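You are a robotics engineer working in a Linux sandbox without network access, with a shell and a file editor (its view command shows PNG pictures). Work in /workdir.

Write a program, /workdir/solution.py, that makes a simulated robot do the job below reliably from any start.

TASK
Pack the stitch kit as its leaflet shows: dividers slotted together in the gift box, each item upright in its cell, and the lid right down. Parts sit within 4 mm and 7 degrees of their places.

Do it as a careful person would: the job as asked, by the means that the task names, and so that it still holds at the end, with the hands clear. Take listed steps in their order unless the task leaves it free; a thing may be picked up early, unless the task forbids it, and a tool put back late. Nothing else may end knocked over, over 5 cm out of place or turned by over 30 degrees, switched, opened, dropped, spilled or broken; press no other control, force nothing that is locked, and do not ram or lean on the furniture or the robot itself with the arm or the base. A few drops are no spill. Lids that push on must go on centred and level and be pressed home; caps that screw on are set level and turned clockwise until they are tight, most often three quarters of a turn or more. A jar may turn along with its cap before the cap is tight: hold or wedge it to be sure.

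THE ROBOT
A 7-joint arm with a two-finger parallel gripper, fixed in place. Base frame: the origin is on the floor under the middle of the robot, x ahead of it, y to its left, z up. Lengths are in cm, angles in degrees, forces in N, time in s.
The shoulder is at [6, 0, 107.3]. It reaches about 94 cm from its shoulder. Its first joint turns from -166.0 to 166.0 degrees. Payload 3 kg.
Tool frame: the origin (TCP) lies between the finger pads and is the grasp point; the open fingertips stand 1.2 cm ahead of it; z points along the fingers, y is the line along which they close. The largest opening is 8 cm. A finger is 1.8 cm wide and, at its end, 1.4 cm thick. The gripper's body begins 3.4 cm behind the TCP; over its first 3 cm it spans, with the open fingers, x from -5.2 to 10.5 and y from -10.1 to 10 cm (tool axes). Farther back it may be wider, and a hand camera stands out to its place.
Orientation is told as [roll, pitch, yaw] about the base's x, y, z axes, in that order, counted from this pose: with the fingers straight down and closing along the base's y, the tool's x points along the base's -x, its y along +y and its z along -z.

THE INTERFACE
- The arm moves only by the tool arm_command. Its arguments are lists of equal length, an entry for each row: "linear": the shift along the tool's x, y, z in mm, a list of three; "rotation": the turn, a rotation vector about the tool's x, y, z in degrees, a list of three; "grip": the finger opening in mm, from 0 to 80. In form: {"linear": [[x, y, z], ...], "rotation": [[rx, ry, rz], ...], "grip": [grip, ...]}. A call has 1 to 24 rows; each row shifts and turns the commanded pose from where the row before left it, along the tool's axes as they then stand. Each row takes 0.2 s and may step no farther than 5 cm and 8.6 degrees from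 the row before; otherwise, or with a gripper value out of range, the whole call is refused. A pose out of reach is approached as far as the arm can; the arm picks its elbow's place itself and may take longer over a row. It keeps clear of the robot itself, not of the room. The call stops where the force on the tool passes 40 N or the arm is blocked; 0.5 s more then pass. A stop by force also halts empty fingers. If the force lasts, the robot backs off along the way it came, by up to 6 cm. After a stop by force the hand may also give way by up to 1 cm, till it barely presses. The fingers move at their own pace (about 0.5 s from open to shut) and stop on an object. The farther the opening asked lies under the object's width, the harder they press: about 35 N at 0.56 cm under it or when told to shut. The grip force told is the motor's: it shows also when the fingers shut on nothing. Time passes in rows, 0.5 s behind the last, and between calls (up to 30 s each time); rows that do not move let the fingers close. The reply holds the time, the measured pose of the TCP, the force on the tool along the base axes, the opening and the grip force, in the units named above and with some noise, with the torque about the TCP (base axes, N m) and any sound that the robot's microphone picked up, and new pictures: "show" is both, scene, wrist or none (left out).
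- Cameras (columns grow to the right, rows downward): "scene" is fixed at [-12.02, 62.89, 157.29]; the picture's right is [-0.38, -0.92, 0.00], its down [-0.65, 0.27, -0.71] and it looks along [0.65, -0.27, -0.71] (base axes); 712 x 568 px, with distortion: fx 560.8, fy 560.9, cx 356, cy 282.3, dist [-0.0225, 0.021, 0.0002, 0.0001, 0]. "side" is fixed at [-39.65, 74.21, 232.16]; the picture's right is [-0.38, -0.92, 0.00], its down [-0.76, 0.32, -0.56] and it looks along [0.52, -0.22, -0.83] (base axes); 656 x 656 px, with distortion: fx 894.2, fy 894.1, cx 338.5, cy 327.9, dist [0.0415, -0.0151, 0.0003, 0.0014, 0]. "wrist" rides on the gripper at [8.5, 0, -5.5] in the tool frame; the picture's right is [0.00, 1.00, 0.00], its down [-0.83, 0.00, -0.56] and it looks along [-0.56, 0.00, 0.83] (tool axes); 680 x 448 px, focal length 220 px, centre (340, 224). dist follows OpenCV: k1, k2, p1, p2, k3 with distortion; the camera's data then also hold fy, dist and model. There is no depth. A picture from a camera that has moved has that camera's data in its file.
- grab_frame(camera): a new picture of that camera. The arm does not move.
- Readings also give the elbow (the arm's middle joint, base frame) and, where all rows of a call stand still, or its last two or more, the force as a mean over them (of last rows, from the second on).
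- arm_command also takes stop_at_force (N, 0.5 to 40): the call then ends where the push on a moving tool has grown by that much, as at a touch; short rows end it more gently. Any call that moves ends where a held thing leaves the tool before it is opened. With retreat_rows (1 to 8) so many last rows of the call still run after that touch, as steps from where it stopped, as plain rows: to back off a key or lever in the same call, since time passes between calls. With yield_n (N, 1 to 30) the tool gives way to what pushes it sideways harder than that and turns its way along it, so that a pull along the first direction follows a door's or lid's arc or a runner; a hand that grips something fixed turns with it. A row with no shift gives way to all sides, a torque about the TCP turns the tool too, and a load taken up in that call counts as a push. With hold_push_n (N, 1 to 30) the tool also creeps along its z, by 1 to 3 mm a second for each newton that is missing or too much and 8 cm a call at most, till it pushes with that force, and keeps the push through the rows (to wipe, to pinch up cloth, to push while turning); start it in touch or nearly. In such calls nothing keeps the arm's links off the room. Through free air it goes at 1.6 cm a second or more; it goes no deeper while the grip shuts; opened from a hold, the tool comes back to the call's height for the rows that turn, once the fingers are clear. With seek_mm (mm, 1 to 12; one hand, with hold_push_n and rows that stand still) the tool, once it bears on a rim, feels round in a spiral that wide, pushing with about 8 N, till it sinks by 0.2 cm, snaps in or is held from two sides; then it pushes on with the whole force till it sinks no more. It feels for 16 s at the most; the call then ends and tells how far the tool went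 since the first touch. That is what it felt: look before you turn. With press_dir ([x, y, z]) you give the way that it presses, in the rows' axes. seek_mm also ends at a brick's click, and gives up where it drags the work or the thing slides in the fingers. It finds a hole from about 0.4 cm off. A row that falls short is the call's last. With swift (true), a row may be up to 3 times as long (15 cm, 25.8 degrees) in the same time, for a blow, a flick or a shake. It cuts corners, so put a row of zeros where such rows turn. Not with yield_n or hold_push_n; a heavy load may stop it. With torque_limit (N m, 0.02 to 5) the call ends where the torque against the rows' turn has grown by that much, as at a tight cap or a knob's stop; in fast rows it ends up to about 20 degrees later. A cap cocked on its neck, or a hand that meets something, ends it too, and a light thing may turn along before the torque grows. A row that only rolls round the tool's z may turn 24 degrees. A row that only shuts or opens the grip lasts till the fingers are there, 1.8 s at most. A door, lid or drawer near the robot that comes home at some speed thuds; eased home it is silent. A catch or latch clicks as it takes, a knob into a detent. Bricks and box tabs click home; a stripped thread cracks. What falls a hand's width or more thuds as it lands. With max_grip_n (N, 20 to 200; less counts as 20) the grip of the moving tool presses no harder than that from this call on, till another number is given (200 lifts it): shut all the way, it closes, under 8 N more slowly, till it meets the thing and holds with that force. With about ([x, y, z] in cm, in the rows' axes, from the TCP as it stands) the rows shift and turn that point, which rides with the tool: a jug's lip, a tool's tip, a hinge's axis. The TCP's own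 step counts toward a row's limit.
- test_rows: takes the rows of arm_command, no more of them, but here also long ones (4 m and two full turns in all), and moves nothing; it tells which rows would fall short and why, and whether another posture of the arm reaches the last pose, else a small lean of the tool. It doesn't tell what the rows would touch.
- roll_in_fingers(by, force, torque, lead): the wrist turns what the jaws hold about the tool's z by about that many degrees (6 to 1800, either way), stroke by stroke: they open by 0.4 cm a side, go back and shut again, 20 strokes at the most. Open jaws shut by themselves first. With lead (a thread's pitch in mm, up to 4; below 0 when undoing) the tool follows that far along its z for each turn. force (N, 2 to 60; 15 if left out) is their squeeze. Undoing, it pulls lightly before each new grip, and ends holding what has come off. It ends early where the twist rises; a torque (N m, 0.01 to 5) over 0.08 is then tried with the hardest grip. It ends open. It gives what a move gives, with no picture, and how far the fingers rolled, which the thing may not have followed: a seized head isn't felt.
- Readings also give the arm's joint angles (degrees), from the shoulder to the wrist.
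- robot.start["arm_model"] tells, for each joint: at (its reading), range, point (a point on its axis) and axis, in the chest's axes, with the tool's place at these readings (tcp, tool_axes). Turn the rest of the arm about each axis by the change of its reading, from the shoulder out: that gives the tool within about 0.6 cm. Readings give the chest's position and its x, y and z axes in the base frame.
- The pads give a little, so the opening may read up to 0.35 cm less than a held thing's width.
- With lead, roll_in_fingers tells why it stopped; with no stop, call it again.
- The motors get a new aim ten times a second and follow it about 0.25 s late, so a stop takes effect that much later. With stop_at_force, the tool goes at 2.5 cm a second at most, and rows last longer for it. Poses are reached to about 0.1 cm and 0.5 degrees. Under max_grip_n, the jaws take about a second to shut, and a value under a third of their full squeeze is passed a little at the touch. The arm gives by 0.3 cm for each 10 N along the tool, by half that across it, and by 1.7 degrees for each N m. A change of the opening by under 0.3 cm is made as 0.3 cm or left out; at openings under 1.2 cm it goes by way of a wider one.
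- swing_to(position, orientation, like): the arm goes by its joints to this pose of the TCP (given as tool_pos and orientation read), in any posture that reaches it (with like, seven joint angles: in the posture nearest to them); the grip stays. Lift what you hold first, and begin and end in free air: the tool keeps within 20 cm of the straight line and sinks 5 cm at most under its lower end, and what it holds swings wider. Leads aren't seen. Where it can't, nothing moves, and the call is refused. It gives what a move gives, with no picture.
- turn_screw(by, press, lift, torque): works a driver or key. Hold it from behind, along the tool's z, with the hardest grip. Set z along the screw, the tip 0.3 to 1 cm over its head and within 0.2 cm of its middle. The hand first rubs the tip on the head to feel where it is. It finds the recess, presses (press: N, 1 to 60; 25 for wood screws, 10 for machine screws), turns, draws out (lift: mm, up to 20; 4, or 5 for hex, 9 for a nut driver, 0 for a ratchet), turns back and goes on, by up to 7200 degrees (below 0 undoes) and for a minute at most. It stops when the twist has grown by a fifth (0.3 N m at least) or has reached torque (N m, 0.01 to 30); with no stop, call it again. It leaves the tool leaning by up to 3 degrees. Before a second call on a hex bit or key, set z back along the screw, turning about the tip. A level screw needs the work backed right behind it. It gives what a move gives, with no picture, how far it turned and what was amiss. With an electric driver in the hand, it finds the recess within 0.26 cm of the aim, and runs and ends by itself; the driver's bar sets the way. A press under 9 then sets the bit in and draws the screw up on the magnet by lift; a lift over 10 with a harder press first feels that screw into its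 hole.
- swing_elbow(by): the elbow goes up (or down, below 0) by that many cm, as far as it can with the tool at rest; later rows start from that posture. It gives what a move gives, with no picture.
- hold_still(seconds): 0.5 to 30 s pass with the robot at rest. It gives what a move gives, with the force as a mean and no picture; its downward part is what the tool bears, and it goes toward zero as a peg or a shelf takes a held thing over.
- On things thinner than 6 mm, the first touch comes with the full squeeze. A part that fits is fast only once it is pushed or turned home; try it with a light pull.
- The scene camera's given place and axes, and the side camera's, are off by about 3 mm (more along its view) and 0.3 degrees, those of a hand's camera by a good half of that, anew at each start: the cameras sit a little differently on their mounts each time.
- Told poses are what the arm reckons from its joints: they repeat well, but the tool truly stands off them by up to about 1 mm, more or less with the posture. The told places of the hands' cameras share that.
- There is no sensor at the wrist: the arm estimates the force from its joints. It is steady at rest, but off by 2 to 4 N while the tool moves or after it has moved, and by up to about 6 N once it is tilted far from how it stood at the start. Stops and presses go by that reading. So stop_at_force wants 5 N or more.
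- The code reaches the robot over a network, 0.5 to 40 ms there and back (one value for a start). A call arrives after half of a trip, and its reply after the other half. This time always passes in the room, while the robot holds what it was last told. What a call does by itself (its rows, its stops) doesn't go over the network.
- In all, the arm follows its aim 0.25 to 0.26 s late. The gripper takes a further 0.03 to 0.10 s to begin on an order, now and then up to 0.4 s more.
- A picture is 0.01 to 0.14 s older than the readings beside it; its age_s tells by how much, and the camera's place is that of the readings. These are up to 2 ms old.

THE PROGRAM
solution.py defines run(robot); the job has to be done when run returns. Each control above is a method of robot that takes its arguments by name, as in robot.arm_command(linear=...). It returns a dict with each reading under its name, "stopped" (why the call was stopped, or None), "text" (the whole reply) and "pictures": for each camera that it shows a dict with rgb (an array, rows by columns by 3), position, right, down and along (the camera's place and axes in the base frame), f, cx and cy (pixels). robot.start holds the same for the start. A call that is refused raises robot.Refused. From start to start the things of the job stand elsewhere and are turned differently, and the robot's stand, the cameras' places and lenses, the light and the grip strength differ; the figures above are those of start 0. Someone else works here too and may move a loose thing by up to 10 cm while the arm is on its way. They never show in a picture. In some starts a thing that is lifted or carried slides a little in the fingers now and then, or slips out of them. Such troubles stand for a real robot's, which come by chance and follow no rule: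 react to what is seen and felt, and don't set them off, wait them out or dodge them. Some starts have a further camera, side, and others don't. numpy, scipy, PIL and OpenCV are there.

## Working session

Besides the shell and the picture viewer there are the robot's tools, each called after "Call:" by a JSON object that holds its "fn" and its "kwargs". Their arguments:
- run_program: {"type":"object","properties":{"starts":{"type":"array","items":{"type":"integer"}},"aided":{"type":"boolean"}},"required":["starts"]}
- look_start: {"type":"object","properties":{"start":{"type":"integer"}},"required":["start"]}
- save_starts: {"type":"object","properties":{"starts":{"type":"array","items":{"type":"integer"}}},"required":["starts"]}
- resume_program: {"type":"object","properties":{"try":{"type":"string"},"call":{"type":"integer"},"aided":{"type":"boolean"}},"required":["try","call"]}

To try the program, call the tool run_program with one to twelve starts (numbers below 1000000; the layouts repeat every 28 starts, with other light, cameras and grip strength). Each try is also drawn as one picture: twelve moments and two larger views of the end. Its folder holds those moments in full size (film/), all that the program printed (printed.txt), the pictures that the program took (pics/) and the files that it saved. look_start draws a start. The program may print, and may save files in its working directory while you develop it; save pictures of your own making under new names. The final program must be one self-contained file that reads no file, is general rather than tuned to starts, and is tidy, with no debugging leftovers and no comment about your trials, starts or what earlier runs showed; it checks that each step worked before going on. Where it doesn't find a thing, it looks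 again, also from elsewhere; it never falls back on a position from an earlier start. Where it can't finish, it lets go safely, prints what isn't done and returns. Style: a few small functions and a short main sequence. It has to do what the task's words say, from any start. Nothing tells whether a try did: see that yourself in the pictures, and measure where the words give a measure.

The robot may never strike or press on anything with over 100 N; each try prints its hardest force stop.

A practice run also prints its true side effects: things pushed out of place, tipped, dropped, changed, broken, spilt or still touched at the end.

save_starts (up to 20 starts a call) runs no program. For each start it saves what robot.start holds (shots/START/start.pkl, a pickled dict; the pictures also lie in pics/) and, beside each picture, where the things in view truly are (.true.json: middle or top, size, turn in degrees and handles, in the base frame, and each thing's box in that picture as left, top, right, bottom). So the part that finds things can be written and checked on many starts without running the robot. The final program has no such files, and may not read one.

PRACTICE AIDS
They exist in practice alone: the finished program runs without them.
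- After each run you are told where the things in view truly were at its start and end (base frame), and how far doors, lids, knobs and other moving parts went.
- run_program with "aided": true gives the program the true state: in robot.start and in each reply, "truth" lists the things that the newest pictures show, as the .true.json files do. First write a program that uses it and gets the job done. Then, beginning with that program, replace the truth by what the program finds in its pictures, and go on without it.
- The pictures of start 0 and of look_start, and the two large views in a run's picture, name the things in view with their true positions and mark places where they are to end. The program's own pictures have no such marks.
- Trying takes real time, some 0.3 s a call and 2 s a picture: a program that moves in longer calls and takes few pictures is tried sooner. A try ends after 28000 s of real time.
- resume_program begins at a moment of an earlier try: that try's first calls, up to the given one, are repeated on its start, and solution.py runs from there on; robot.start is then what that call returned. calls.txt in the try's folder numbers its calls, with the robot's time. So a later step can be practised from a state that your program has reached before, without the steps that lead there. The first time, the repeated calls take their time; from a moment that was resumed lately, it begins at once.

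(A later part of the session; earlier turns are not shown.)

Call:
{"fn": "run_program", "kwargs": {"starts": [56,57,58,59,60,61,62,65,66,67,70,71], "aided": true}}

```text
start 56: the program ran to its end; ended at 625 s after 242 calls; force stops 0; side effects: none; picture: runs/030_start56/film.png
truly, at the start (base frame, cm): teal gift box middle [63.3, 42.1, 77.2], turned -45.0 degrees; long divider middle [53.7, 32.5, 76.4], turned -45.0 degrees; short divider middle [69.3, 23.3, 76.4], turned 45.0 degrees; short divider middle [73.0, 19.6, 76.4], turned 45.0 degrees; short divider middle [76.7, 16.0, 76.4], turned 45.0 degrees; short divider middle [80.3, 12.3, 76.4], turned 45.0 degrees; red thread spool middle [63.7, 30.3, 76.8], turned 31.0 degrees; yellow thread spool middle [46.0, 72.6, 76.8], turned 8.0 degrees; green thread spool middle [26.0, 54.6, 76.8], turned 156.0 degrees; blue thread spool middle [58.1, 33.6, 76.8], turned -69.0 degrees; purple thread spool middle [29.0, 63.5, 76.8], turned -6.0 degrees; black thread spool middle [37.0, 69.2, 76.8], turned 80.0 degrees; pink bead pot middle [49.4, 68.2, 76.7], turned 0.0 degrees; brass thimble middle [33.8, 45.8, 76.0], turned 31.0 degrees; orange tape measure middle [56.2, 66.8, 75.7], turned -137.0 degrees; silver pin tin middle [52.9, 61.5, 75.7], turned 139.0 degrees
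truly, at the end (base frame, cm): teal gift box middle [63.4, 42.3, 77.2], turned -45.0 degrees; long divider middle [63.4, 42.3, 76.8], turned -46.0 degrees; short divider middle [58.8, 47.0, 76.8], turned 45.0 degrees; short divider middle [67.9, 37.8, 76.8], turned 44.0 degrees; short divider middle [64.9, 40.8, 76.8], turned 45.0 degrees; short divider middle [61.9, 43.9, 76.8], turned 44.0 degrees; red thread spool middle [59.3, 50.5, 77.2], turned 46.0 degrees; yellow thread spool middle [62.3, 47.4, 77.2], turned -7.0 degrees; green thread spool middle [65.3, 44.3, 77.2], turned 133.0 degrees; blue thread spool middle [68.3, 41.1, 77.2], turned -54.0 degrees; purple thread spool middle [71.3, 38.1, 77.2], turned -37.0 degrees; black thread spool middle [67.4, 34.4, 77.2], turned 65.0 degrees; pink bead pot middle [55.3, 46.5, 77.1], turned -16.0 degrees; brass thimble middle [61.5, 40.4, 76.4], turned 16.0 degrees; orange tape measure middle [64.5, 37.3, 76.1], turned -140.0 degrees; silver pin tin middle [58.2, 43.4, 76.1], turned 124.0 degrees
The kit is packed.

start 57: the program ran to its end; ended at 550 s after 228 calls; force stops 0; side effects: none; picture: runs/030_start57/film.png
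truly, at the start (base frame, cm): teal gift box middle [49.1, 42.1, 77.2], turned -45.0 degrees; long divider middle [39.6, 32.5, 76.4], turned -45.0 degrees; short divider middle [55.2, 23.3, 76.4], turned 45.0 degrees; short divider middle [58.8, 19.7, 76.4], turned 45.0 degrees; short divider middle [62.5, 16.0, 76.4], turned 45.0 degrees; short divider middle [66.2, 12.3, 76.4], turned 45.0 degrees; red thread spool middle [20.8, 69.9, 76.8], turned -65.0 degrees; yellow thread spool middle [35.6, 30.9, 76.8], turned 26.0 degrees; green thread spool middle [15.6, 60.1, 76.8], turned -59.0 degrees; blue thread spool middle [46.1, 31.5, 76.8], turned -85.0 degrees; purple thread spool middle [21.4, 61.4, 76.8], turned 11.0 degrees; black thread spool middle [31.7, 54.5, 76.8], turned -54.0 degrees; pink bead pot middle [25.2, 73.0, 76.7], turned -85.0 degrees; brass thimble middle [27.4, 52.4, 76.0], turned 157.0 degrees; orange tape measure middle [29.0, 34.8, 75.4], turned 14.0 degrees; silver pin tin middle [36.5, 74.8, 75.7], turned 103.0 degrees
truly, at the end (base frame, cm): teal gift box middle [49.2, 42.4, 77.2], turned -46.0 degrees; long divider middle [49.2, 42.4, 76.8], turned -46.0 degrees; short divider middle [44.8, 47.0, 76.8], turned 45.0 degrees; short divider middle [53.8, 37.8, 76.8], turned 44.0 degrees; short divider middle [47.8, 43.9, 76.8], turned 45.0 degrees; short divider middle [50.7, 40.8, 76.8], turned 44.0 degrees; red thread spool middle [45.1, 50.4, 77.2], turned -96.0 degrees; yellow thread spool middle [48.3, 47.4, 77.2], turned 26.0 degrees; green thread spool middle [51.1, 44.3, 77.2], turned -88.0 degrees; blue thread spool middle [54.2, 41.3, 77.2], turned -84.0 degrees; purple thread spool middle [57.1, 38.1, 77.2], turned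 -19.0 degrees; black thread spool middle [53.3, 34.2, 77.2], turned -69.0 degrees; pink bead pot middle [41.3, 46.6, 77.1], turned -115.0 degrees; brass thimble middle [47.2, 40.4, 76.4], turned 126.0 degrees; orange tape measure middle [50.2, 37.3, 76.1], turned 7.0 degrees; silver pin tin middle [44.1, 43.4, 76.1], turned 73.0 degrees
The kit is packed.

start 58: the program ran to its end; ended at 560 s after 239 calls; force stops 0; side effects: none; picture: runs/030_start58/film.png
truly, at the start (base frame, cm): teal gift box middle [59.8, 38.5, 77.2], turned -45.0 degrees; long divider middle [49.9, 28.6, 76.4], turned -44.0 degrees; short divider middle [65.6, 19.6, 76.4], turned 46.0 degrees; short divider middle [69.3, 15.9, 76.4], turned 46.0 degrees; short divider middle [73.0, 12.3, 76.4], turned 46.0 degrees; short divider middle [76.7, 8.7, 76.4], turned 46.0 degrees; red thread spool middle [40.2, 67.5, 76.8], turned -160.0 degrees; yellow thread spool middle [23.2, 54.8, 76.8], turned -149.0 degrees; green thread spool middle [35.7, 44.9, 76.8], turned 20.0 degrees; blue thread spool middle [74.7, 37.5, 76.8], turned -137.0 degrees; purple thread spool middle [32.1, 62.4, 76.8], turned 151.0 degrees; black thread spool middle [37.1, 60.7, 76.8], turned 127.0 degrees; pink bead pot middle [44.5, 57.7, 76.7], turned -177.0 degrees; brass thimble middle [51.5, 64.5, 76.0], turned 96.0 degrees; orange tape measure middle [25.2, 46.1, 75.7], turned 138.0 degrees; silver pin tin middle [41.3, 52.3, 75.7], turned 121.0 degrees
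truly, at the end (base frame, cm): teal gift box middle [60.2, 38.7, 77.2], turned -45.0 degrees; long divider middle [60.2, 38.8, 76.8], turned -45.0 degrees; short divider middle [61.7, 37.3, 76.8], turned 44.0 degrees; short divider middle [64.8, 34.2, 76.8], turned 45.0 degrees; short divider middle [58.7, 40.3, 76.8], turned 46.0 degrees; short divider middle [55.6, 43.4, 76.8], turned 46.0 degrees; red thread spool middle [56.1, 46.8, 77.2], turned -174.0 degrees; yellow thread spool middle [59.0, 43.7, 77.2], turned -179.0 degrees; green thread spool middle [62.1, 40.7, 77.2], turned 5.0 degrees; blue thread spool middle [65.1, 37.6, 77.2], turned -121.0 degrees; purple thread spool middle [68.1, 34.6, 77.2], turned 136.0 degrees; black thread spool middle [64.4, 30.7, 77.2], turned 112.0 degrees; pink bead pot middle [52.2, 43.0, 77.1], turned 168.0 degrees; brass thimble middle [58.2, 36.7, 76.4], turned 113.0 degrees; orange tape measure middle [61.3, 33.7, 76.1], turned 123.0 degrees; silver pin tin middle [55.2, 39.7, 76.1], turned 106.0 degrees
The kit is packed.

start 59: the program ran to its end; ended at 767 s after 278 calls; force stops 0; side effects: none; picture: runs/030_start59/film.png
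truly, at the start (base frame, cm): teal gift box middle [52.7, 45.6, 77.2], turned -45.0 degrees; long divider middle [43.1, 36.1, 76.4], turned -45.0 degrees; short divider middle [58.7, 26.9, 76.4], turned 45.0 degrees; short divider middle [62.4, 23.2, 76.4], turned 45.0 degrees; short divider middle [66.0, 19.5, 76.4], turned 45.0 degrees; short divider middle [69.7, 15.8, 76.4], turned 45.0 degrees; red thread spool middle [55.5, 30.6, 76.8], turned -112.0 degrees; yellow thread spool middle [44.0, 29.8, 76.8], turned -172.0 degrees; green thread spool middle [31.6, 72.9, 76.8], turned 47.0 degrees; blue thread spool middle [43.8, 65.6, 76.8], turned 46.0 degrees; purple thread spool middle [33.0, 49.4, 76.8], turned -151.0 degrees; black thread spool middle [38.0, 70.9, 76.8], turned -90.0 degrees; pink bead pot middle [24.9, 69.4, 76.7], turned -133.0 degrees; brass thimble middle [37.1, 78.5, 76.0], turned 115.0 degrees; orange tape measure middle [17.7, 66.4, 75.7], turned 80.0 degrees; silver pin tin middle [36.0, 37.4, 75.7], turned 124.0 degrees
truly, at the end (base frame, cm): teal gift box middle [52.9, 45.8, 77.2], turned -45.0 degrees; long divider middle [52.9, 45.8, 76.8], turned -45.0 degrees; short divider middle [57.5, 41.3, 76.8], turned 45.0 degrees; short divider middle [48.3, 50.4, 76.8], turned 45.0 degrees; short divider middle [51.4, 47.3, 76.8], turned 45.0 degrees; short divider middle [54.4, 44.3, 76.8], turned 45.0 degrees; red thread spool middle [48.8, 54.0, 77.2], turned -97.0 degrees; yellow thread spool middle [51.8, 50.9, 77.2], turned -170.0 degrees; green thread spool middle [54.9, 47.8, 77.2], turned 17.0 degrees; blue thread spool middle [58.0, 44.7, 77.2], turned 32.0 degrees; purple thread spool middle [60.9, 41.8, 77.2],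 turned -166.0 degrees; black thread spool middle [57.0, 37.8, 77.2], turned -104.0 degrees; pink bead pot middle [44.9, 50.0, 77.1], turned -162.0 degrees; brass thimble middle [50.9, 43.8, 76.4], turned 101.0 degrees; orange tape measure middle [54.0, 40.9, 76.1], turned 52.0 degrees; silver pin tin middle [47.9, 46.9, 76.1], turned 124.0 degrees
The kit is packed.

start 60: the program ran to its end; ended at 732 s after 298 calls; force stops 0; side effects: none; picture: runs/030_start60/film.png
truly, at the start (base frame, cm): teal gift box middle [63.3, 27.9, 77.2], turned -45.0 degrees; long divider middle [53.7, 18.4, 76.4], turned -45.0 degrees; short divider middle [69.3, 9.2, 76.4], turned 45.0 degrees; short divider middle [73.0, 5.5, 76.4], turned 45.0 degrees; short divider middle [76.7, 1.8, 76.4], turned 45.0 degrees; short divider middle [80.3, -1.9, 76.4], turned 45.0 degrees; red thread spool middle [56.9, 60.3, 75.4], turned -43.0 degrees; yellow thread spool middle [40.2, 55.6, 76.8], turned -72.0 degrees; green thread spool middle [58.8, 48.8, 76.8], turned 157.0 degrees; blue thread spool middle [68.4, 13.3, 76.8], turned 147.0 degrees; purple thread spool middle [26.9, 45.4, 76.8], turned -139.0 degrees; black thread spool middle [43.4, 51.5, 76.8], turned -7.0 degrees; pink bead pot middle [48.4, 55.4, 76.7], turned -14.0 degrees; brass thimble middle [46.6, 32.4, 76.0], turned -32.0 degrees; orange tape measure middle [41.5, 40.5, 75.7], turned -160.0 degrees; silver pin tin middle [32.7, 46.7, 75.7], turned -172.0 degrees
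truly, at the end (base frame, cm): teal gift box middle [63.7, 28.2, 77.2], turned -44.0 degrees; long divider middle [63.7, 28.2, 76.8], turned -44.0 degrees; short divider middle [68.3, 23.7, 76.8], turned 45.0 degrees; short divider middle [59.1, 32.7, 76.8], turned 46.0 degrees; short divider middle [62.2, 29.6, 76.8], turned 46.0 degrees; short divider middle [65.3, 26.7, 76.8], turned 46.0 degrees; red thread spool middle [52.2, 44.8, 76.3], turned 133.0 degrees; yellow thread spool middle [62.5, 33.1, 77.2], turned -72.0 degrees; green thread spool middle [65.6, 30.1, 77.2], turned 157.0 degrees; blue thread spool middle [68.7, 27.2, 77.2], turned 147.0 degrees; purple thread spool middle [71.8, 24.2, 77.2], turned -153.0 degrees; black thread spool middle [43.4, 51.5, 76.8], turned -7.0 degrees; pink bead pot middle [48.4, 55.4, 76.7], turned -14.0 degrees; brass thimble middle [46.6, 32.4, 76.0], turned -32.0 degrees; orange tape measure middle [41.5, 40.5, 75.7], turned -160.0 degrees; silver pin tin middle [32.7, 46.7, 75.7], turned -172.0 degrees
Not finished, as the red spool does not go in. Not packed: lid, red spool, pin tin, tape measure, thimble, bead pot, black spool, white tin

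start 61: the program ran to its end; ended at 601 s after 248 calls; force stops 0; side effects: none; picture: runs/030_start61/film.png
truly, at the start (base frame, cm): teal gift box middle [56.2, 42.1, 77.2], turned -45.0 degrees; long divider middle [46.7, 32.5, 76.4], turned -45.0 degrees; short divider middle [62.2, 23.3, 76.4], turned 45.0 degrees; short divider middle [65.9, 19.6, 76.4], turned 45.0 degrees; short divider middle [69.6, 16.0, 76.4], turned 45.0 degrees; short divider middle [73.3, 12.3, 76.4], turned 45.0 degrees; red thread spool middle [22.1, 62.1, 76.8], turned -28.0 degrees; yellow thread spool middle [33.2, 56.9, 76.8], turned -81.0 degrees; green thread spool middle [16.9, 55.6, 76.8], turned -128.0 degrees; blue thread spool middle [37.3, 65.5, 76.8], turned -23.0 degrees; purple thread spool middle [33.2, 39.4, 76.8], turned 111.0 degrees; black thread spool middle [29.0, 67.0, 76.8], turned 154.0 degrees; pink bead pot middle [42.4, 69.9, 76.7], turned -97.0 degrees; brass thimble middle [34.7, 33.5, 74.8], turned -47.0 degrees; orange tape measure middle [33.9, 73.7, 75.7], turned -11.0 degrees; silver pin tin middle [50.4, 35.0, 75.7], turned 151.0 degrees
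truly, at the end (base frame, cm): teal gift box middle [56.5, 42.1, 77.2], turned -45.0 degrees; long divider middle [56.6, 42.1, 76.8], turned -45.0 degrees; short divider middle [52.1, 46.6, 76.8], turned 45.0 degrees; short divider middle [61.1, 37.5, 76.8], turned 44.0 degrees; short divider middle [55.1, 43.6, 76.8], turned 45.0 degrees; short divider middle [58.1, 40.6, 76.8], turned 45.0 degrees; red thread spool middle [52.4, 50.0, 77.2], turned -58.0 degrees; yellow thread spool middle [55.5, 47.0, 77.2], turned -96.0 degrees; green thread spool middle [58.5, 44.0, 77.2], turned -158.0 degrees; blue thread spool middle [61.5, 40.9, 77.2], turned -45.0 degrees; purple thread spool middle [64.6, 37.9, 77.2], turned 96.0 degrees; black thread spool middle [60.6, 34.1, 77.2], turned 124.0 degrees; pink bead pot middle [48.5, 46.3, 77.1], turned -112.0 degrees; brass thimble middle [54.6, 40.2, 76.4], turned -1.0 degrees; orange tape measure middle [57.6, 37.0, 76.1], turned -41.0 degrees; silver pin tin middle [51.6, 43.2, 76.1], turned 151.0 degrees
The kit is packed.

start 62: the program ran to its end; ended at 641 s after 258 calls; force stops 0; side effects: none; picture: runs/030_start62/film.png
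truly, at the start (base frame, cm): teal gift box middle [56.2, 49.1, 77.2], turned -45.0 degrees; long divider middle [46.7, 39.6, 76.4], turned -45.0 degrees; short divider middle [62.2, 30.4, 76.4], turned 45.0 degrees; short divider middle [65.9, 26.7, 76.4], turned 45.0 degrees; short divider middle [69.6, 23.0, 76.4], turned 45.0 degrees; short divider middle [73.3, 19.4, 76.4], turned 45.0 degrees; red thread spool middle [34.2, 79.0, 76.8], turned 126.0 degrees; yellow thread spool middle [34.0, 70.3, 76.8], turned -104.0 degrees; green thread spool middle [41.2, 81.2, 76.8], turned 92.0 degrees; blue thread spool middle [43.6, 50.4, 76.8], turned -43.0 degrees; purple thread spool middle [46.3, 45.0, 76.8], turned 22.0 degrees; black thread spool middle [31.6, 57.8, 76.8], turned -169.0 degrees; pink bead pot middle [38.1, 53.2, 76.7], turned -159.0 degrees; brass thimble middle [48.9, 31.8, 76.0], turned 136.0 degrees; orange tape measure middle [29.9, 51.4, 75.7], turned 1.0 degrees; silver pin tin middle [16.9, 61.3, 75.5], turned -136.0 degrees
truly, at the end (base frame, cm): teal gift box middle [56.3, 49.5, 77.2], turned -46.0 degrees; long divider middle [56.3, 49.5, 76.8], turned -46.0 degrees; short divider middle [51.8, 54.1, 76.8], turned 45.0 degrees; short divider middle [60.9, 44.8, 76.8], turned 44.0 degrees; short divider middle [57.8, 47.9, 76.8], turned 44.0 degrees; short divider middle [54.8, 51.0, 76.8], turned 44.0 degrees; red thread spool middle [52.2, 57.5, 77.2], turned 100.0 degrees; yellow thread spool middle [55.4, 54.4, 77.2], turned -134.0 degrees; green thread spool middle [58.4, 51.4, 77.2], turned 27.0 degrees; blue thread spool middle [61.1, 48.1, 77.2], turned -57.0 degrees; purple thread spool middle [64.3, 45.3, 77.2],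 turned 22.0 degrees; black thread spool middle [60.4, 41.3, 77.2], turned 175.0 degrees; pink bead pot middle [48.3, 53.7, 77.1], turned -175.0 degrees; brass thimble middle [54.3, 47.5, 76.4], turned 151.0 degrees; orange tape measure middle [57.4, 44.4, 76.1], turned -13.0 degrees; silver pin tin middle [51.2, 50.4, 76.1], turned 44.0 degrees
The kit is packed.

start 65: the program ran to its end; ended at 550 s after 227 calls; force stops 0; side effects: none; picture: runs/030_start65/film.png
truly, at the start (base frame, cm): teal gift box middle [52.7, 45.6, 77.2], turned -45.0 degrees; long divider middle [43.1, 36.1, 76.4], turned -45.0 degrees; short divider middle [58.7, 26.9, 76.4], turned 45.0 degrees; short divider middle [62.4, 23.2, 76.4], turned 45.0 degrees; short divider middle [66.0, 19.5, 76.4], turned 45.0 degrees; short divider middle [69.7, 15.8, 76.4], turned 45.0 degrees; red thread spool middle [17.6, 66.4, 76.8], turned -95.0 degrees; yellow thread spool middle [34.3, 61.9, 76.8], turned -66.0 degrees; green thread spool middle [35.1, 37.2, 76.8], turned 12.0 degrees; blue thread spool middle [20.9, 56.1, 76.8], turned 45.0 degrees; purple thread spool middle [42.2, 70.3, 76.8], turned 161.0 degrees; black thread spool middle [35.9, 72.0, 76.8], turned -37.0 degrees; pink bead pot middle [31.8, 77.9, 76.7], turned 113.0 degrees; brass thimble middle [22.3, 60.0, 76.0], turned -38.0 degrees; orange tape measure middle [24.7, 49.4, 75.7], turned 136.0 degrees; silver pin tin middle [11.9, 59.3, 75.5], turned -152.0 degrees
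truly, at the end (base frame, cm): teal gift box middle [52.8, 45.7, 77.2], turned -45.0 degrees; long divider middle [52.9, 45.8, 76.8], turned -45.0 degrees; short divider middle [57.5, 41.2, 76.8], turned 45.0 degrees; short divider middle [48.3, 50.3, 76.8], turned 45.0 degrees; short divider middle [51.4, 47.3, 76.8], turned 45.0 degrees; short divider middle [54.4, 44.3, 76.8], turned 45.0 degrees; red thread spool middle [48.8, 53.9, 77.2], turned -125.0 degrees; yellow thread spool middle [51.8, 50.7, 77.2], turned -81.0 degrees; green thread spool middle [54.8, 47.7, 77.2], turned 12.0 degrees; blue thread spool middle [57.9, 44.6, 77.2], turned 15.0 degrees; purple thread spool middle [61.0, 41.7, 77.2], turned 147.0 degrees; black thread spool middle [57.0, 37.7, 77.2], turned -52.0 degrees; pink bead pot middle [44.8, 49.9, 77.1], turned 83.0 degrees; brass thimble middle [50.9, 43.8, 76.4], turned -68.0 degrees; orange tape measure middle [53.9, 40.8, 76.1], turned 106.0 degrees; silver pin tin middle [47.7, 46.8, 76.1], turned -138.0 degrees
The kit is packed.

start 66: the program ran to its end; ended at 556 s after 181 calls; force stops 0; side effects: none; picture: runs/030_start66/film.png
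truly, at the start (base frame, cm): teal gift box middle [59.8, 38.5, 77.2], turned -45.0 degrees; long divider middle [50.2, 29.0, 76.4], turned -45.0 degrees; short divider middle [65.8, 19.8, 76.4], turned 45.0 degrees; short divider middle [69.4, 16.1, 76.4], turned 45.0 degrees; short divider middle [73.1, 12.4, 76.4], turned 45.0 degrees; short divider middle [76.8, 8.8, 76.4], turned 45.0 degrees; red thread spool middle [28.7, 58.3, 76.8], turned 143.0 degrees; yellow thread spool middle [31.1, 65.8, 76.8], turned 12.0 degrees; green thread spool middle [51.1, 64.1, 76.8], turned 136.0 degrees; blue thread spool middle [38.0, 68.8, 76.8], turned -76.0 degrees; purple thread spool middle [49.5, 52.7, 76.8], turned 149.0 degrees; black thread spool middle [42.6, 45.2, 76.8], turned 149.0 degrees; pink bead pot middle [43.1, 29.5, 76.7], turned 57.0 degrees; brass thimble middle [41.3, 50.6, 76.0], turned 65.0 degrees; orange tape measure middle [22.4, 52.0, 75.7], turned -81.0 degrees; silver pin tin middle [49.1, 72.0, 75.5], turned 142.0 degrees
truly, at the end (base frame, cm): teal gift box middle [59.9, 38.7, 77.2], turned -45.0 degrees; long divider middle [60.0, 38.7, 76.8], turned -45.0 degrees; short divider middle [61.5, 37.2, 76.8], turned 45.0 degrees; short divider middle [64.5, 34.1, 76.8], turned 44.0 degrees; short divider middle [58.5, 40.2, 76.8], turned 45.0 degrees; short divider middle [55.4, 43.2, 76.8], turned 45.0 degrees; red thread spool middle [55.9, 46.7, 77.2], turned 114.0 degrees; yellow thread spool middle [58.9, 43.7, 77.2], turned -17.0 degrees; green thread spool middle [61.9, 40.6, 77.2], turned 121.0 degrees; blue thread spool middle [64.9, 37.5, 77.2], turned -91.0 degrees; purple thread spool middle [67.9, 34.5, 77.2], turned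 149.0 degrees; black thread spool middle [42.6, 45.2, 76.8], turned 149.0 degrees; pink bead pot middle [43.1, 29.5, 76.7], turned 57.0 degrees; brass thimble middle [41.3, 50.6, 76.0], turned 65.0 degrees; orange tape measure middle [22.4, 52.0, 75.7], turned -81.0 degrees; silver pin tin middle [54.3, 75.1, 74.8], turned 142.0 degrees
Not finished, as the fingers cannot get at the pin tin. Not packed: lid, pin tin, tape measure, thimble, bead pot, black spool, white tin

start 67: the program ran to its end; ended at 586 s after 245 calls; force stops 0; side effects: none; picture: runs/030_start67/film.png
truly, at the start (base frame, cm): teal gift box middle [63.3, 35.0, 77.2], turned -45.0 degrees; long divider middle [53.7, 25.5, 76.4], turned -45.0 degrees; short divider middle [69.3, 16.3, 76.4], turned 45.0 degrees; short divider middle [73.0, 12.6, 76.4], turned 45.0 degrees; short divider middle [76.7, 8.9, 76.4], turned 45.0 degrees; short divider middle [80.3, 5.2, 76.4], turned 45.0 degrees; red thread spool middle [48.1, 68.4, 76.8], turned 17.0 degrees; yellow thread spool middle [55.7, 18.0, 76.8], turned 150.0 degrees; green thread spool middle [43.2, 49.7, 76.8], turned -131.0 degrees; blue thread spool middle [48.5, 60.5, 76.8], turned 172.0 degrees; purple thread spool middle [47.5, 38.2, 76.8], turned 143.0 degrees; black thread spool middle [38.7, 64.1, 76.8], turned 12.0 degrees; pink bead pot middle [78.3, 35.4, 76.7], turned -26.0 degrees; brass thimble middle [44.3, 28.3, 76.0], turned 87.0 degrees; orange tape measure middle [34.3, 57.5, 75.7], turned -179.0 degrees; silver pin tin middle [54.0, 55.9, 75.7], turned 137.0 degrees
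truly, at the end (base frame, cm): teal gift box middle [63.2, 35.3, 77.2], turned -44.0 degrees; long divider middle [63.3, 35.3, 76.8], turned -44.0 degrees; short divider middle [64.8, 33.8, 76.8], turned 46.0 degrees; short divider middle [67.9, 30.8, 76.8], turned 46.0 degrees; short divider middle [61.8, 36.8, 76.8], turned 46.0 degrees; short divider middle [58.7, 39.8, 76.8], turned 46.0 degrees; red thread spool middle [59.1, 43.3, 77.2], turned 2.0 degrees; yellow thread spool middle [62.2, 40.2, 77.2], turned -179.0 degrees; green thread spool middle [65.2, 37.2, 77.2], turned -131.0 degrees; blue thread spool middle [68.3, 34.2, 77.2], turned 157.0 degrees; purple thread spool middle [71.4, 31.2, 77.2], turned 144.0 degrees; black thread spool middle [67.5, 27.3, 77.2], turned -3.0 degrees; pink bead pot middle [55.3, 39.4, 77.1], turned -12.0 degrees; brass thimble middle [61.4, 33.3, 76.4], turned 102.0 degrees; orange tape measure middle [64.4, 30.4, 76.1], turned 166.0 degrees; silver pin tin middle [58.2, 36.2, 76.1], turned 137.0 degrees
The kit is packed.

start 70: the program ran to its end; ended at 575 s after 237 calls; force stops 0; side effects: none; picture: runs/030_start70/film.png
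truly, at the start (base frame, cm): teal gift box middle [63.3, 35.0, 77.2], turned -45.0 degrees; long divider middle [53.7, 25.5, 76.4], turned -45.0 degrees; short divider middle [69.3, 16.3, 76.4], turned 45.0 degrees; short divider middle [73.0, 12.6, 76.4], turned 45.0 degrees; short divider middle [76.7, 8.9, 76.4], turned 45.0 degrees; short divider middle [80.3, 5.2, 76.4], turned 45.0 degrees; red thread spool middle [34.4, 39.5, 76.8], turned -31.0 degrees; yellow thread spool middle [22.9, 55.8, 75.4], turned -139.0 degrees; green thread spool middle [38.4, 59.9, 76.8], turned 20.0 degrees; blue thread spool middle [31.6, 53.0, 76.8], turned 94.0 degrees; purple thread spool middle [37.5, 43.0, 76.8], turned 121.0 degrees; black thread spool middle [28.8, 45.1, 76.8], turned -47.0 degrees; pink bead pot middle [60.7, 26.0, 76.7], turned -120.0 degrees; brass thimble middle [45.4, 36.2, 76.0], turned 83.0 degrees; orange tape measure middle [46.8, 65.3, 75.7], turned -129.0 degrees; silver pin tin middle [54.4, 65.6, 75.7], turned -51.0 degrees
truly, at the end (base frame, cm): teal gift box middle [63.0, 35.3, 77.2], turned -45.0 degrees; long divider middle [63.0, 35.3, 76.8], turned -45.0 degrees; short divider middle [64.6, 33.8, 76.8], turned 45.0 degrees; short divider middle [67.6, 30.7, 76.8], turned 45.0 degrees; short divider middle [61.5, 36.9, 76.8], turned 45.0 degrees; short divider middle [58.5, 39.8, 76.8], turned 45.0 degrees; red thread spool middle [58.9, 43.5, 77.2], turned -46.0 degrees; yellow thread spool middle [62.0, 40.3, 77.2], turned -135.0 degrees; green thread spool middle [65.0, 37.3, 77.2], turned 6.0 degrees; blue thread spool middle [68.1, 34.4, 77.2], turned 79.0 degrees; purple thread spool middle [71.2, 31.2, 77.2], turned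 106.0 degrees; black thread spool middle [67.2, 27.2, 77.2], turned -61.0 degrees; pink bead pot middle [55.0, 39.6, 77.1], turned -106.0 degrees; brass thimble middle [61.1, 33.4, 76.4], turned 84.0 degrees; orange tape measure middle [64.1, 30.4, 76.1], turned -143.0 degrees; silver pin tin middle [57.9, 36.4, 76.1], turned -66.0 degrees
The kit is packed.

start 71: the program ran to its end; ended at 559 s after 234 calls; force stops 0; side effects: none; picture: runs/030_start71/film.png
truly, at the start (base frame, cm): teal gift box middle [56.2, 27.9, 77.2], turned -45.0 degrees; long divider middle [46.7, 18.4, 76.4], turned -45.0 degrees; short divider middle [62.2, 9.2, 76.4], turned 45.0 degrees; short divider middle [65.9, 5.5, 76.4], turned 45.0 degrees; short divider middle [69.6, 1.8, 76.4], turned 45.0 degrees; short divider middle [73.3, -1.9, 76.4], turned 45.0 degrees; red thread spool middle [31.8, 53.4, 76.8], turned 32.0 degrees; yellow thread spool middle [24.8, 40.1, 76.8], turned 55.0 degrees; green thread spool middle [49.8, 53.3, 76.8], turned 33.0 degrees; blue thread spool middle [42.5, 59.6, 76.8], turned -73.0 degrees; purple thread spool middle [41.3, 53.0, 76.8], turned 141.0 degrees; black thread spool middle [22.0, 49.4, 76.8], turned -124.0 degrees; pink bead pot middle [45.5, 25.0, 76.7], turned -6.0 degrees; brass thimble middle [32.5, 44.6, 76.0], turned -62.0 degrees; orange tape measure middle [25.2, 31.2, 75.4], turned 119.0 degrees; silver pin tin middle [45.0, 49.8, 75.7], turned 151.0 degrees
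truly, at the end (base frame, cm): teal gift box middle [56.4, 28.0, 77.2], turned -45.0 degrees; long divider middle [56.5, 28.0, 76.8], turned -45.0 degrees; short divider middle [51.9, 32.6, 76.8], turned 45.0 degrees; short divider middle [61.1, 23.5, 76.8], turned 47.0 degrees; short divider middle [54.9, 29.6, 76.8], turned 45.0 degrees; short divider middle [58.0, 26.5, 76.8], turned 45.0 degrees; red thread spool middle [52.4, 35.9, 77.2], turned 41.0 degrees; yellow thread spool middle [55.4, 33.0, 77.2], turned 40.0 degrees; green thread spool middle [58.4, 30.0, 77.2], turned 34.0 degrees; blue thread spool middle [61.5, 26.9, 77.2], turned -87.0 degrees; purple thread spool middle [64.6, 23.9, 77.2], turned 126.0 degrees; black thread spool middle [60.6, 19.9, 77.2], turned -154.0 degrees; pink bead pot middle [48.4, 32.1, 77.1], turned 9.0 degrees; brass thimble middle [54.4, 26.0, 76.4], turned -77.0 degrees; orange tape measure middle [57.6, 23.0, 76.1], turned 118.0 degrees; silver pin tin middle [51.4, 29.0, 76.1], turned 151.0 degrees
The kit is packed.
```

```bash
cd /workdir && export OMP_NUM_THREADS=1 OPENBLAS_NUM_THREADS=1; python3 summ.py 030_start60 030_start66 | cut -c1-220
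```

```text
== 030_start60 299 calls Not finished, as the red spool does not go in. Not packed: lid, red spool, pin tin, tape measure, thimble, bead pot, black spool, white tin
 [9] found red spool 0.61 [-27.4 18.42 -4.15] 90.00 ERR 0.1 truetilt 90
 [9] found white tin 0.73 [ 2.74 -19.23 -3.95] 29.27
 [39] follow long divider 0.31 [-0.16 0.59 -0.02 6.26 0.15 0.94]
 [39] then 0.31 [-0.16 0.59 -0.02 6.26 0.15 0.94]
 [51] follow long divider 0.51 [ 0.49 -0.7 0.17 -5.06 1.31 0.12]
 [51] then 0.59 [ 0.41 -0.73 0.23 -5.1 0.04 -0.61]
 [135] plan red spool 77.50
 [138] follow red spool 0.23 [ 0.01 0.01 0.27 -0.34 0 0. ]
 [138] then 0.23 [ 0.01 0.01 0.27 -0.34 0 0. ]
 [144] found red spool 0.57 [-27.19 18.34 -4.17] 90.00
 [144] plan red spool 77.50
 [147] follow red spool 0.25 [ 0.02 -0.01 0.31 -0.14 0 0. ]
 [147] then 0.25 [ 0.02 -0.01 0.31 -0.14 0 0. ]
 [153] found red spool 0.58 [-27.17 18.37 -4.15] 90.00
 [153] plan red spool 77.50
 [156] follow red spool 0.27 [-0.23 -0.01 -0.23 -0.12 0 0 ]
 [156] then 0.27 [-0.23 -0.01 -0.23 -0.12 0 0 ]
 [156] plan red spool 73
 [158] take red spool 0.04 [ -1. 0 0. 0 -90. -0.]
 [162] held red spool 0.21 0.69 [-0.2 0 0.37 0.04 0.95 -0.14] SLID
 [164] put down red spool -0.10 0 [ 51.58 44.55 76.33 101.27 41.27 -101.27]
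 [166] plan red spool 31.66
 [168] plan red spool 33.91
 [170] take red spool -0.06 [ 0.91 0 1.91 0 66. 0 ]
 [175] put down red spool -0.04 None [ 51.78 44.71 76.27 34.91 -85. 34.91]
 [177] plan red spool 34.00
 [178] plan red spool 34.00
 [180] take red spool -0.01 [ 0.95 0 1.81 0 72. 0 ]
 [185] put down red spool -0.02 None [ 51.85 44.84 76.19 34.5 -85.12 34.5 ]
 [187] plan red spool 34.00
 [188] plan red spool 34.00
 [190] take red spool 0.06 [ 0.95 0 1.81 0 72. 0 ]
 [195] put down red spool -0.05 None [ 51.94 44.85 76.15 34.15 -85.22 34.15]
 [197] plan red spool 34.90
 [198] plan red spool 35.11
 [200] take red spool -0.06 [ 0.95 0 1.81 0 72. 0 ]
 [205] put down red spool -0.06 None [ 52.08 44.82 76.09 34.32 -85.17 34.32]
 [205]   truth: in hand red thread spool off [ 0.04 -0.06 -0.35] tilt 90
 [207] plan red spool 37.85
 [208] plan red spool 30.89
 [210] take red spool -0.01 [ 0.91 0 1.91 0 66. 0 ]
 [215] put down red spool -0.03 None [ 52.03 44.74 76.12 32.9 -82.74 34.5 ]
 [217] plan red spool 32.89
 [218] plan red spool 30.91
 [220] take red spool 0.02 [ 0.91 0 1.91 0 66. 0 ]
 [225] put down red spool -0.02 None [ 52.12 44.82 76.09 32.72 -82.4 34.53]
 [227] plan red spool 31.09
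 [228] plan red spool 28.88
 [230] take red spool 0.02 [ 0.91 0 1.91 0 66. 0 ]
 [235] put down red spool -0.04 None [ 52.1 44.82 76.13 32.75 -82.23 34.66]
 [237] plan red spool 29.87
 [238] plan red spool 30.40
 [240] take red spool -0.01 [ 0.91 0 1.91 0 66. 0 ]
 [245] put down red spool -0.04 None [ 52.16 44.85 76.1 32.61 -82.34 34.46]
 [247] plan red spool 33.60
 [248] plan red spool 31.59
 [250] take red spool -0.06 [ 0.91 0 1.91 0 66. 0 ]
 [255] put down red spool -0.01 None [ 52.18 44.87 76.11 32.37 -82.9 33.93]
 [257] plan red spool 31.38
 [258] plan red spool 30.53
 [260] take red spool 0.07 [ 0.91 0 1.91 0 66. 0 ]
 [265] put down red spool -0.04 None [ 52.16 44.81 76.1 32.55 -82.41 34.38]
 [267] plan red spool 32.13
 [268] plan red spool 30.34
 [270] take red spool -0.00 [ 0.91 0 1.91 0 66. 0 ]
 [275] put down red spool -0.05 None [ 52.15 44.9 76.11 32.41 -82.5 34.2 ]
 [277] plan red spool 31.50
 [278] plan red spool 30.80
 [280] take red spool -0.01 [ 0.91 0 1.91 0 66. 0 ]
 [285] put down red spool -0.01 None [ 52.14 44.94 76.1 32.83 -82.41 34.62]
 [287] plan red spool 30.78
 [288] plan red spool 31.33
 [290] take red spool -0.05 [ 0.91 0 1.91 0 66. 0 ]
 [295] put down red spool -0.02 None [ 52.19 45.01 76.11 32.44 -82.88 34. ]
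== 030_start66 182 calls Not finished, as the fingers cannot get at the pin tin. Not packed: lid, pin tin, tape measure, thimble, bead pot, black spool, white tin
 [9] found pin tin 0.46 [-31.29 16.15 -4.2 ] 25.98 ERR 0.2 truetilt 31
 [15]   truth: in hand long divider off [-0.03  0.02  0.41] tilt 0
 [16]   truth: in hand long divider off [-0.02 -0.06  0.44] tilt 0
 [17]   truth: in hand long divider off [-0.08 -0.05  0.47] tilt 0
 [18]   truth: in hand long divider off [-0.03 -0.04  0.42] tilt 0
 [19]   truth: in hand long divider off [-0.03 -0.03  0.46] tilt 0
 [20] STOP in row 3: the force on the tool changed by as muc F=[-1.8, 1.4, 0.0] z=[59.84, 38.49, 78.55]
 [20]   truth: in hand long divider off [-0.1  -0.02  0.45] tilt 0
 [21] slot 0.37 0.00 [ 0.03 0.11 -0.37 -0.2 -0.27 0.15]
 [21]   truth: in hand long divider off [-0.03 -0.03  0.43] tilt 1
 [144] plan pin tin 24.00
 [146] plan pin tin 26.52
 [147]   truth: silver pin tin moved [ 5.2  3.  -0.7] tilt 0 yaw 142.0
 [148] take pin tin 0.04 [ 0.67 0 1.19 0 42. 0 ]
 [149] LOST pin tin
 [151] plan pin tin 26.52
 [153] follow pin tin 0.14 [-1.17 -0.1 0.26 0.35 -5.02 0.28]
 [153] then 0.68 [-5.05 2.25 2.28 28.05 9.79 79.88]
 [153] plan pin tin inf
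 [159] plan pin tin inf
 [160] follow pin tin 0.08 [-0.14 0.07 0 0 0 0 ]
 [160] then 0.47 [-40.66 -7.08 1.24 -36.66 -1.87 169.93]
 [160] plan pin tin 13.00
 [160] plan pin tin 13.00
 [163] follow pin tin 0.07 [-0.94 -0.06 0.36 3.81 -1.51 0.09]
 [163] then 0.49 [ 11.34 -36.9 -6.58 12.97 33.61 -8.71]
 [163] plan pin tin 26.33
 [163] plan pin tin 26.33
 [165] follow pin tin 0.21 [-0.92 0.01 0.25 9.64 -9.59 0.58]
 [165] then 0.50 [ 37.34 23.79 -4.18 0.03 -15.44 -119.67]
 [165] plan pin tin inf
 [171] plan pin tin inf
 [172] follow pin tin 0.08 [-0.14 0.09 0 0. 0 0 ]
 [172] then 0.35 [-35.36 -24.71 0.93 0 0 -89.73]
 [179] plan pin tin inf
 [180] follow pin tin 0.08 [-0.09 0.11 0 0 0 0 ]
 [180] then 0.39 [ -41.64 -7.92 0.78 35.3 -1.8 -167.14]
 [180] plan pin tin 13.00
```

```bash
cd /workdir && export OMP_NUM_THREADS=1 OPENBLAS_NUM_THREADS=1; python3 summ.py 030_start5 030_start61 030_start62 030_start65 030_start67 030_start7 | cut -c1-200; python3 fin.py 030
```

```text
== 030_start56 243 calls The kit is packed.
 [118] STOP in row 5: the held thing left the tool; the comma F=[-0.6, -0.2, 1.1] z=[37.73, 47.72, 85.35]
 [118] LOST green spool
 [168] plan tape measure 16.00
 [229] take lid 0.00 [ 0.6 2.66 1.15 0 23.49 178.46]
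 [237] lid -0.05 [-0.01 0.02 0.06 0.21 0.2 0.14]
 [238] STOP in row 5: the force on the tool changed by as muc F=[0.3, 1.0, 2.0] z=[60.97, 41.01, 80.97]
 [241] lid on 0.83 [-0.22 -0.05 -0.03 -0.32 0.06 -0.14]
== 030_start57 229 calls The kit is packed.
 [9] found tape measure 0.66 [ -9.1 -19.4 -4.07] 28.98 ERR 0.1 truetilt 26
 [156] plan tape measure 13.00
 [157] plan tape measure 13.00
 [223] lid 0.03 [ 0.02 0.01 -0.03 -0.12 0.09 0 ]
 [224] STOP in row 4: the force on the tool changed by as muc F=[2.1, 0.9, 0.9] z=[49.23, 42.29, 81.24]
 [227] lid on 0.83 [-0.06 -0.04 -0.05 -0.39 -0.08 -0.17]
== 030_start58 240 calls The kit is packed.
 [166] plan thimble 14.00
 [167] plan thimble 14.00
 [174] put down thimble 0.23 0 [30.47 51.85 75.93 0 0. 64.73]
 [223] follow lid 0.01 [ 0.09 -1.18 0 0 0 0.04]
 [223] then 0.72 [-3.1 3.3 -0.05 -0.2 0.09 0.05]
 [234] lid 0.04 [ 0.06 -0.07 -0.04 -0.13 -0.09 -0.06]
 [235] STOP in row 4: the force on the tool changed by as muc F=[-0.1, -0.6, -1.4] z=[60.14, 38.85, 81.24]
 [238] lid on 0.83 [ 0.13 0.05 -0.01 -0.24 0.12 0.14]
== 030_start59 279 calls The kit is packed.
 [14] STOP in row 3: the held thing left the tool; the comma F=[-1.1, 2.3, 0.3] z=[43.14, 36.09, 81.28]
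 [14] LOST long divider
 [143] STOP in row 5: the held thing left the tool; the comma F=[0.4, 1.6, 0.6] z=[45.94, 44.88, 85.5]
 [143] LOST yellow spool
 [187] STOP in row 3: the held thing left the tool; the comma F=[-1.9, 0.3, 0.6] z=[17.89, 66.48, 80.62]
 [187] LOST tape measure
 [204] plan thimble 17.00
 [205] plan thimble 17.00
 [207] take thimble 0.06 [ -0.41 0 0.91 0 -24. 0 ]
 [210] STOP in row 11: the held thing left the tool; the comm F=[0.0, 1.8, 0.0] z=[32.46, 50.75, 80.2]
 [210] LOST thimble
 [273] lid 0.18 [ 0.02 -0.04 -0.18 0.5 -0.04 -0.13]
 [274] STOP in row 4: the force on the tool changed by as muc F=[-2.8, -0.3, 5.3] z=[52.86, 45.89, 81.31]
 [277] lid on 0.83 [ -0.13 -0.01 0 -0.03 -0.43 -179.68]
== 030_start61 249 calls The kit is packed.
 [11] found thimble 0.70 [ -9.1 -21.22 -4.65] 92.36 ERR 0.1 truetilt 96
 [103]   truth: blue thread spool moved [ 4.5 -7.3  0. ] tilt 0 yaw -30.0
 [105] LOST blue spool
 [109] follow blue spool 0.01 [ 0.96 -0.04 0 0 0 0 ]
 [109] then 0.70 [ -4.15 -7.62 -0.03 0 0 -104.81]
 [176] plan thimble 37.50
 [178] plan thimble 41.20
 [180] take thimble -0.05 [ 0.91 0 0.76 0 66. 0 ]
 [185] put down thimble -0.12 1 [36.14 50.21 76.22 9.32 -9.48 88.67]
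 [243] lid 0.04 [-0.02 0.01 -0.04 0.01 -0.09 0.01]
 [244] STOP in row 4: the force on the tool changed by as muc F=[-0.7, 1.2, 1.0] z=[56.45, 42.09, 81.35]
 [247] lid on 0.83 [ 0.05 -0.05 -0.03 -0.49 -0.04 0.05]
== 030_start62 259 calls The kit is packed.
 [10] found white tin 0.61 [-27.27 -19.2 -4.01] 30.70
 [10] found pin tin 0.54 [-36.54 -19.21 -4.28] 29.04 ERR 0.3 truetilt 29
 [108]   truth: in hand blue thread spool off [ 0.05 -0.02  0.43] tilt 0
 [109] held blue spool 0.54 0.60 [ 0.27 0.01 -0.59 -0.06 -2.31 0.07] SLID
 [109]   truth: in hand blue thread spool off [0.14 0.03 0.42] tilt 0
 [110]   truth: in hand blue thread spool off [ 0.14 -0.01  0.42] tilt 2
 [111]   truth: in hand blue thread spool off [ 0.11 -0.03  0.43] tilt 2
 [114] inspect blue spool 0.82 [-0.02 -0.28 0.01 0 0 0. ]
 [116] STOP in row 11: the force on the tool changed by as mu F=[-1.1, 1.5, -0.9] z=[61.16, 48.0, 80.36]
 [118] slid [ 0.21 0.18 0 ] [-3.6, -0.8, 7.4] [61.46, 48.16, 80.33]
 [120] inspect blue spool 0.76 [-0.02 -0.23 0 0 0 0. ]
 [120] plan green spool 21.50
 [122] plan green spool 21.50
 [124] take green spool -0.19 [ 0.67 0 1.49 0 42. 0 ]
 [129] put down green spool -0.04 7 [ 47.43 40.28 76.86 0 0. 174.2 ]
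 [157] take red spool -0.21 [ 0 0. 2.4 0 -16. 0 ]
 [165] plan pin tin 14.00
 [167] plan pin tin 13.00
 [172]   truth: in hand silver pin tin off [ 0.34 -0.05 -0.18] tilt 6
 [175]   truth: in hand silver pin tin off [ 0.32 -0.03 -0.14] tilt 2
 [222] plan white tin 13.00
 [223] plan white tin 13.00
 [235] inspect white tin 0.81 [-0.05 0.59 0.01 0 0 0 ]
 [237] STOP in row 11: the force on the tool changed by as mu F=[-0.1, 1.0, -0.1] z=[52.13, 51.27, 79.93]
 [239] slid [-0.38 -0.45 0 ] [1.4, 2.1, 6.6] [51.91, 51.02, 79.93]
 [241] inspect white tin 0.77 [-0.01 0.26 0.01 0 0 0 ]
 [245] take lid -0.21 [ 0 2.66 1.15 0 23.49 178.46]
 [253] lid 0.58 [ 0.03 0.14 -0.56 0.42 0.01 0.14]
 [254] STOP in row 4: the force on the tool changed by as muc F=[-0.9, 0.8, 0.6] z=[54.3, 47.61, 81.31]
 [257] lid on 0.84 [ -0.2 0 -0.04 0.04 -0.8 -179.99]
== 030_start65 228 calls The kit is packed.
 [9] found pin tin 0.55 [-38.51 -19.12 -4.06] 26.30 ERR 0.1 truetilt 30
 [143] plan pin tin 13.00
 [145] plan pin tin 13.00
 [150] held pin tin 0.52 0.71 [ 0.2 -0.01 0.11 -0.09 -5.73 -0.05] SLID
 [222] lid 0.07 [-0.06 -0.09 -0.07 0.07 -0.13 -0.17]
 [223] STOP in row 5: the force on the tool changed by as muc F=[-3.6, -1.4, 3.7] z=[52.8, 45.81, 81.13]
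 [226] lid on 0.83 [-0.01 0.07 -0.02 -0.38 0.16 0.34]
== 030_start67 246 calls The kit is packed.
 [67] slot 2.25 -0.05 [ 0.02 0.01 -2.25 0.1 -0.08 0.13]
 [71] put down short divider 0.62 0 [ 39.39 34.91 76.39 0 0 -44.91]
 [76] follow short divider 0.72 [-0.21 0.04 -0.44 0.28 -0.8 0.09]
 [76] then 0.72 [-0.21 0.04 -0.44 0.28 -0.8 0.09]
 [232] take lid 0.06 [ 0 2.66 1.15 0 23.49 178.46]
 [240] lid -0.05 [-0.01 -0.03 0.04 0.42 -0.11 0.16]
 [241] STOP in row 5: the force on the tool changed by as muc F=[-5.6, -1.3, 5.1] z=[61.37, 33.45, 80.97]
 [244] lid on 0.84 [-0.18 -0.14 -0.04 -0.36 -0.05 -0.03]
== 030_start70 238 calls The kit is packed.
 [9] found yellow spool 0.79 [-43.24 -13.92 -4.16] 90.00 ERR 0.1 truetilt 90
 [39]   truth: teal gift box moved [-0.2  0.2  0. ] tilt 0 yaw -45.0
 [122] plan yellow spool 23.00
 [123] plan yellow spool 23.00
 [125] take yellow spool 0.01 [ -0.67 0 2.24 0 -42. 0 ]
 [130] put down yellow spool 0.05 3 [ 37.46 48.85 77.01 -6.14 3.74 117.09]
 [224] take lid 0.02 [ 0 2.66 1.15 0 23.49 178.46]
 [232] lid 0.07 [ 0.02 -0.01 -0.08 0.25 0.32 0.07]
 [233] STOP in row 5: the force on the tool changed by as muc F=[1.3, 1.0, -2.9] z=[61.09, 33.47, 81.03]
 [236] lid on 0.83 [-0.19 -0.05 -0.06 -0.29 0 0.12]
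== 030_start71 235 calls The kit is packed.
 [9] found tape measure 0.72 [-24.33 -19.6 -4.14] 26.19 ERR 0.1 truetilt 23
 [38]   truth: teal gift box moved [-0.3  0.3  0. ] tilt 0 yaw -45.0
 [40] follow gift box 0.77 [-0.47 0.06 0 0. 0 -0.18]
 [40] then 0.77 [-0.47 0.06 0 0. 0 -0.18]
 [54]   truth: teal gift box moved [ 0.3 -0.4  0. ] tilt 0 yaw -45.0
 [56] follow gift box 0.79 [ 0.45 0.03 -0.02 0 0 0.2 ]
 [56] then 0.79 [ 0.45 0.03 -0.02 0 0 0.2 ]
 [134]   truth: red thread spool moved [-5.2 -3.9  0. ] tilt 0 yaw 41.0
 [136] LOST red spool
 [140] follow red spool 0.00 [ 0.75 -0.06 0 0 0 0 ]
 [140] then 0.72 [ -5.98 2.54 -0.01 0 0 -104.99]
 [162] plan tape measure 13.00
 [163] plan tape measure 13.00
 [229] lid 0.08 [-0.07 -0.07 -0.08 0.66 -0.19 -0.03]
 [230] STOP in row 4: the force on the tool changed by as muc F=[0.7, 0.1, 1.2] z=[56.38, 28.12, 81.21]
 [233] lid on 0.84 [-0.08 0.02 -0.02 -0.21 -0.09 0.16]
030_start56 15 parts; worst [(0.22, 'pin tin'), (0.19, 'black spool'), (0.18, 'red spool')] tilt 0 yaw 1.0
030_start57 15 parts; worst [(0.23, 'pin tin'), (0.15, 'black spool'), (0.14, 'red spool')] tilt 1 yaw 1.0
030_start58 15 parts; worst [(0.17, 'bead pot'), (0.14, 'short divider0'), (0.13, 'purple spool')] tilt 0 yaw 1.0
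030_start59 15 parts; worst [(0.18, 'red spool'), (0.14, 'purple spool'), (0.11, 'blue spool')] tilt 3 yaw 0
030_start60 15 parts; worst [(39.76, 'black spool'), (31.34, 'pin tin'), (29.07, 'tape measure')] tilt 90 yaw 1.0
030_start61 15 parts; worst [(0.17, 'short divider0'), (0.13, 'red spool'), (0.13, 'yellow spool')] tilt 0 yaw 1.0
030_start62 15 parts; worst [(0.32, 'pin tin'), (0.27, 'blue spool'), (0.15, 'yellow spool')] tilt 0 yaw 1.0
030_start65 15 parts; worst [(0.22, 'purple spool'), (0.22, 'red spool'), (0.15, 'short divider3')] tilt 0 yaw 0
030_start66 15 parts; worst [(42.71, 'tape measure'), (35.34, 'pin tin'), (25.9, 'black spool')] tilt 1 yaw 1.0
030_start67 15 parts; worst [(0.23, 'bead pot'), (0.19, 'yellow spool'), (0.18, 'red spool')] tilt 0 yaw 0
030_start70 15 parts; worst [(0.23, 'blue spool'), (0.18, 'purple spool'), (0.18, 'red spool')] tilt 0 yaw 0
030_start71 15 parts; worst [(0.19, 'red spool'), (0.18, 'purple spool'), (0.15, 'short divider3')] tilt 0 yaw 2.0
```

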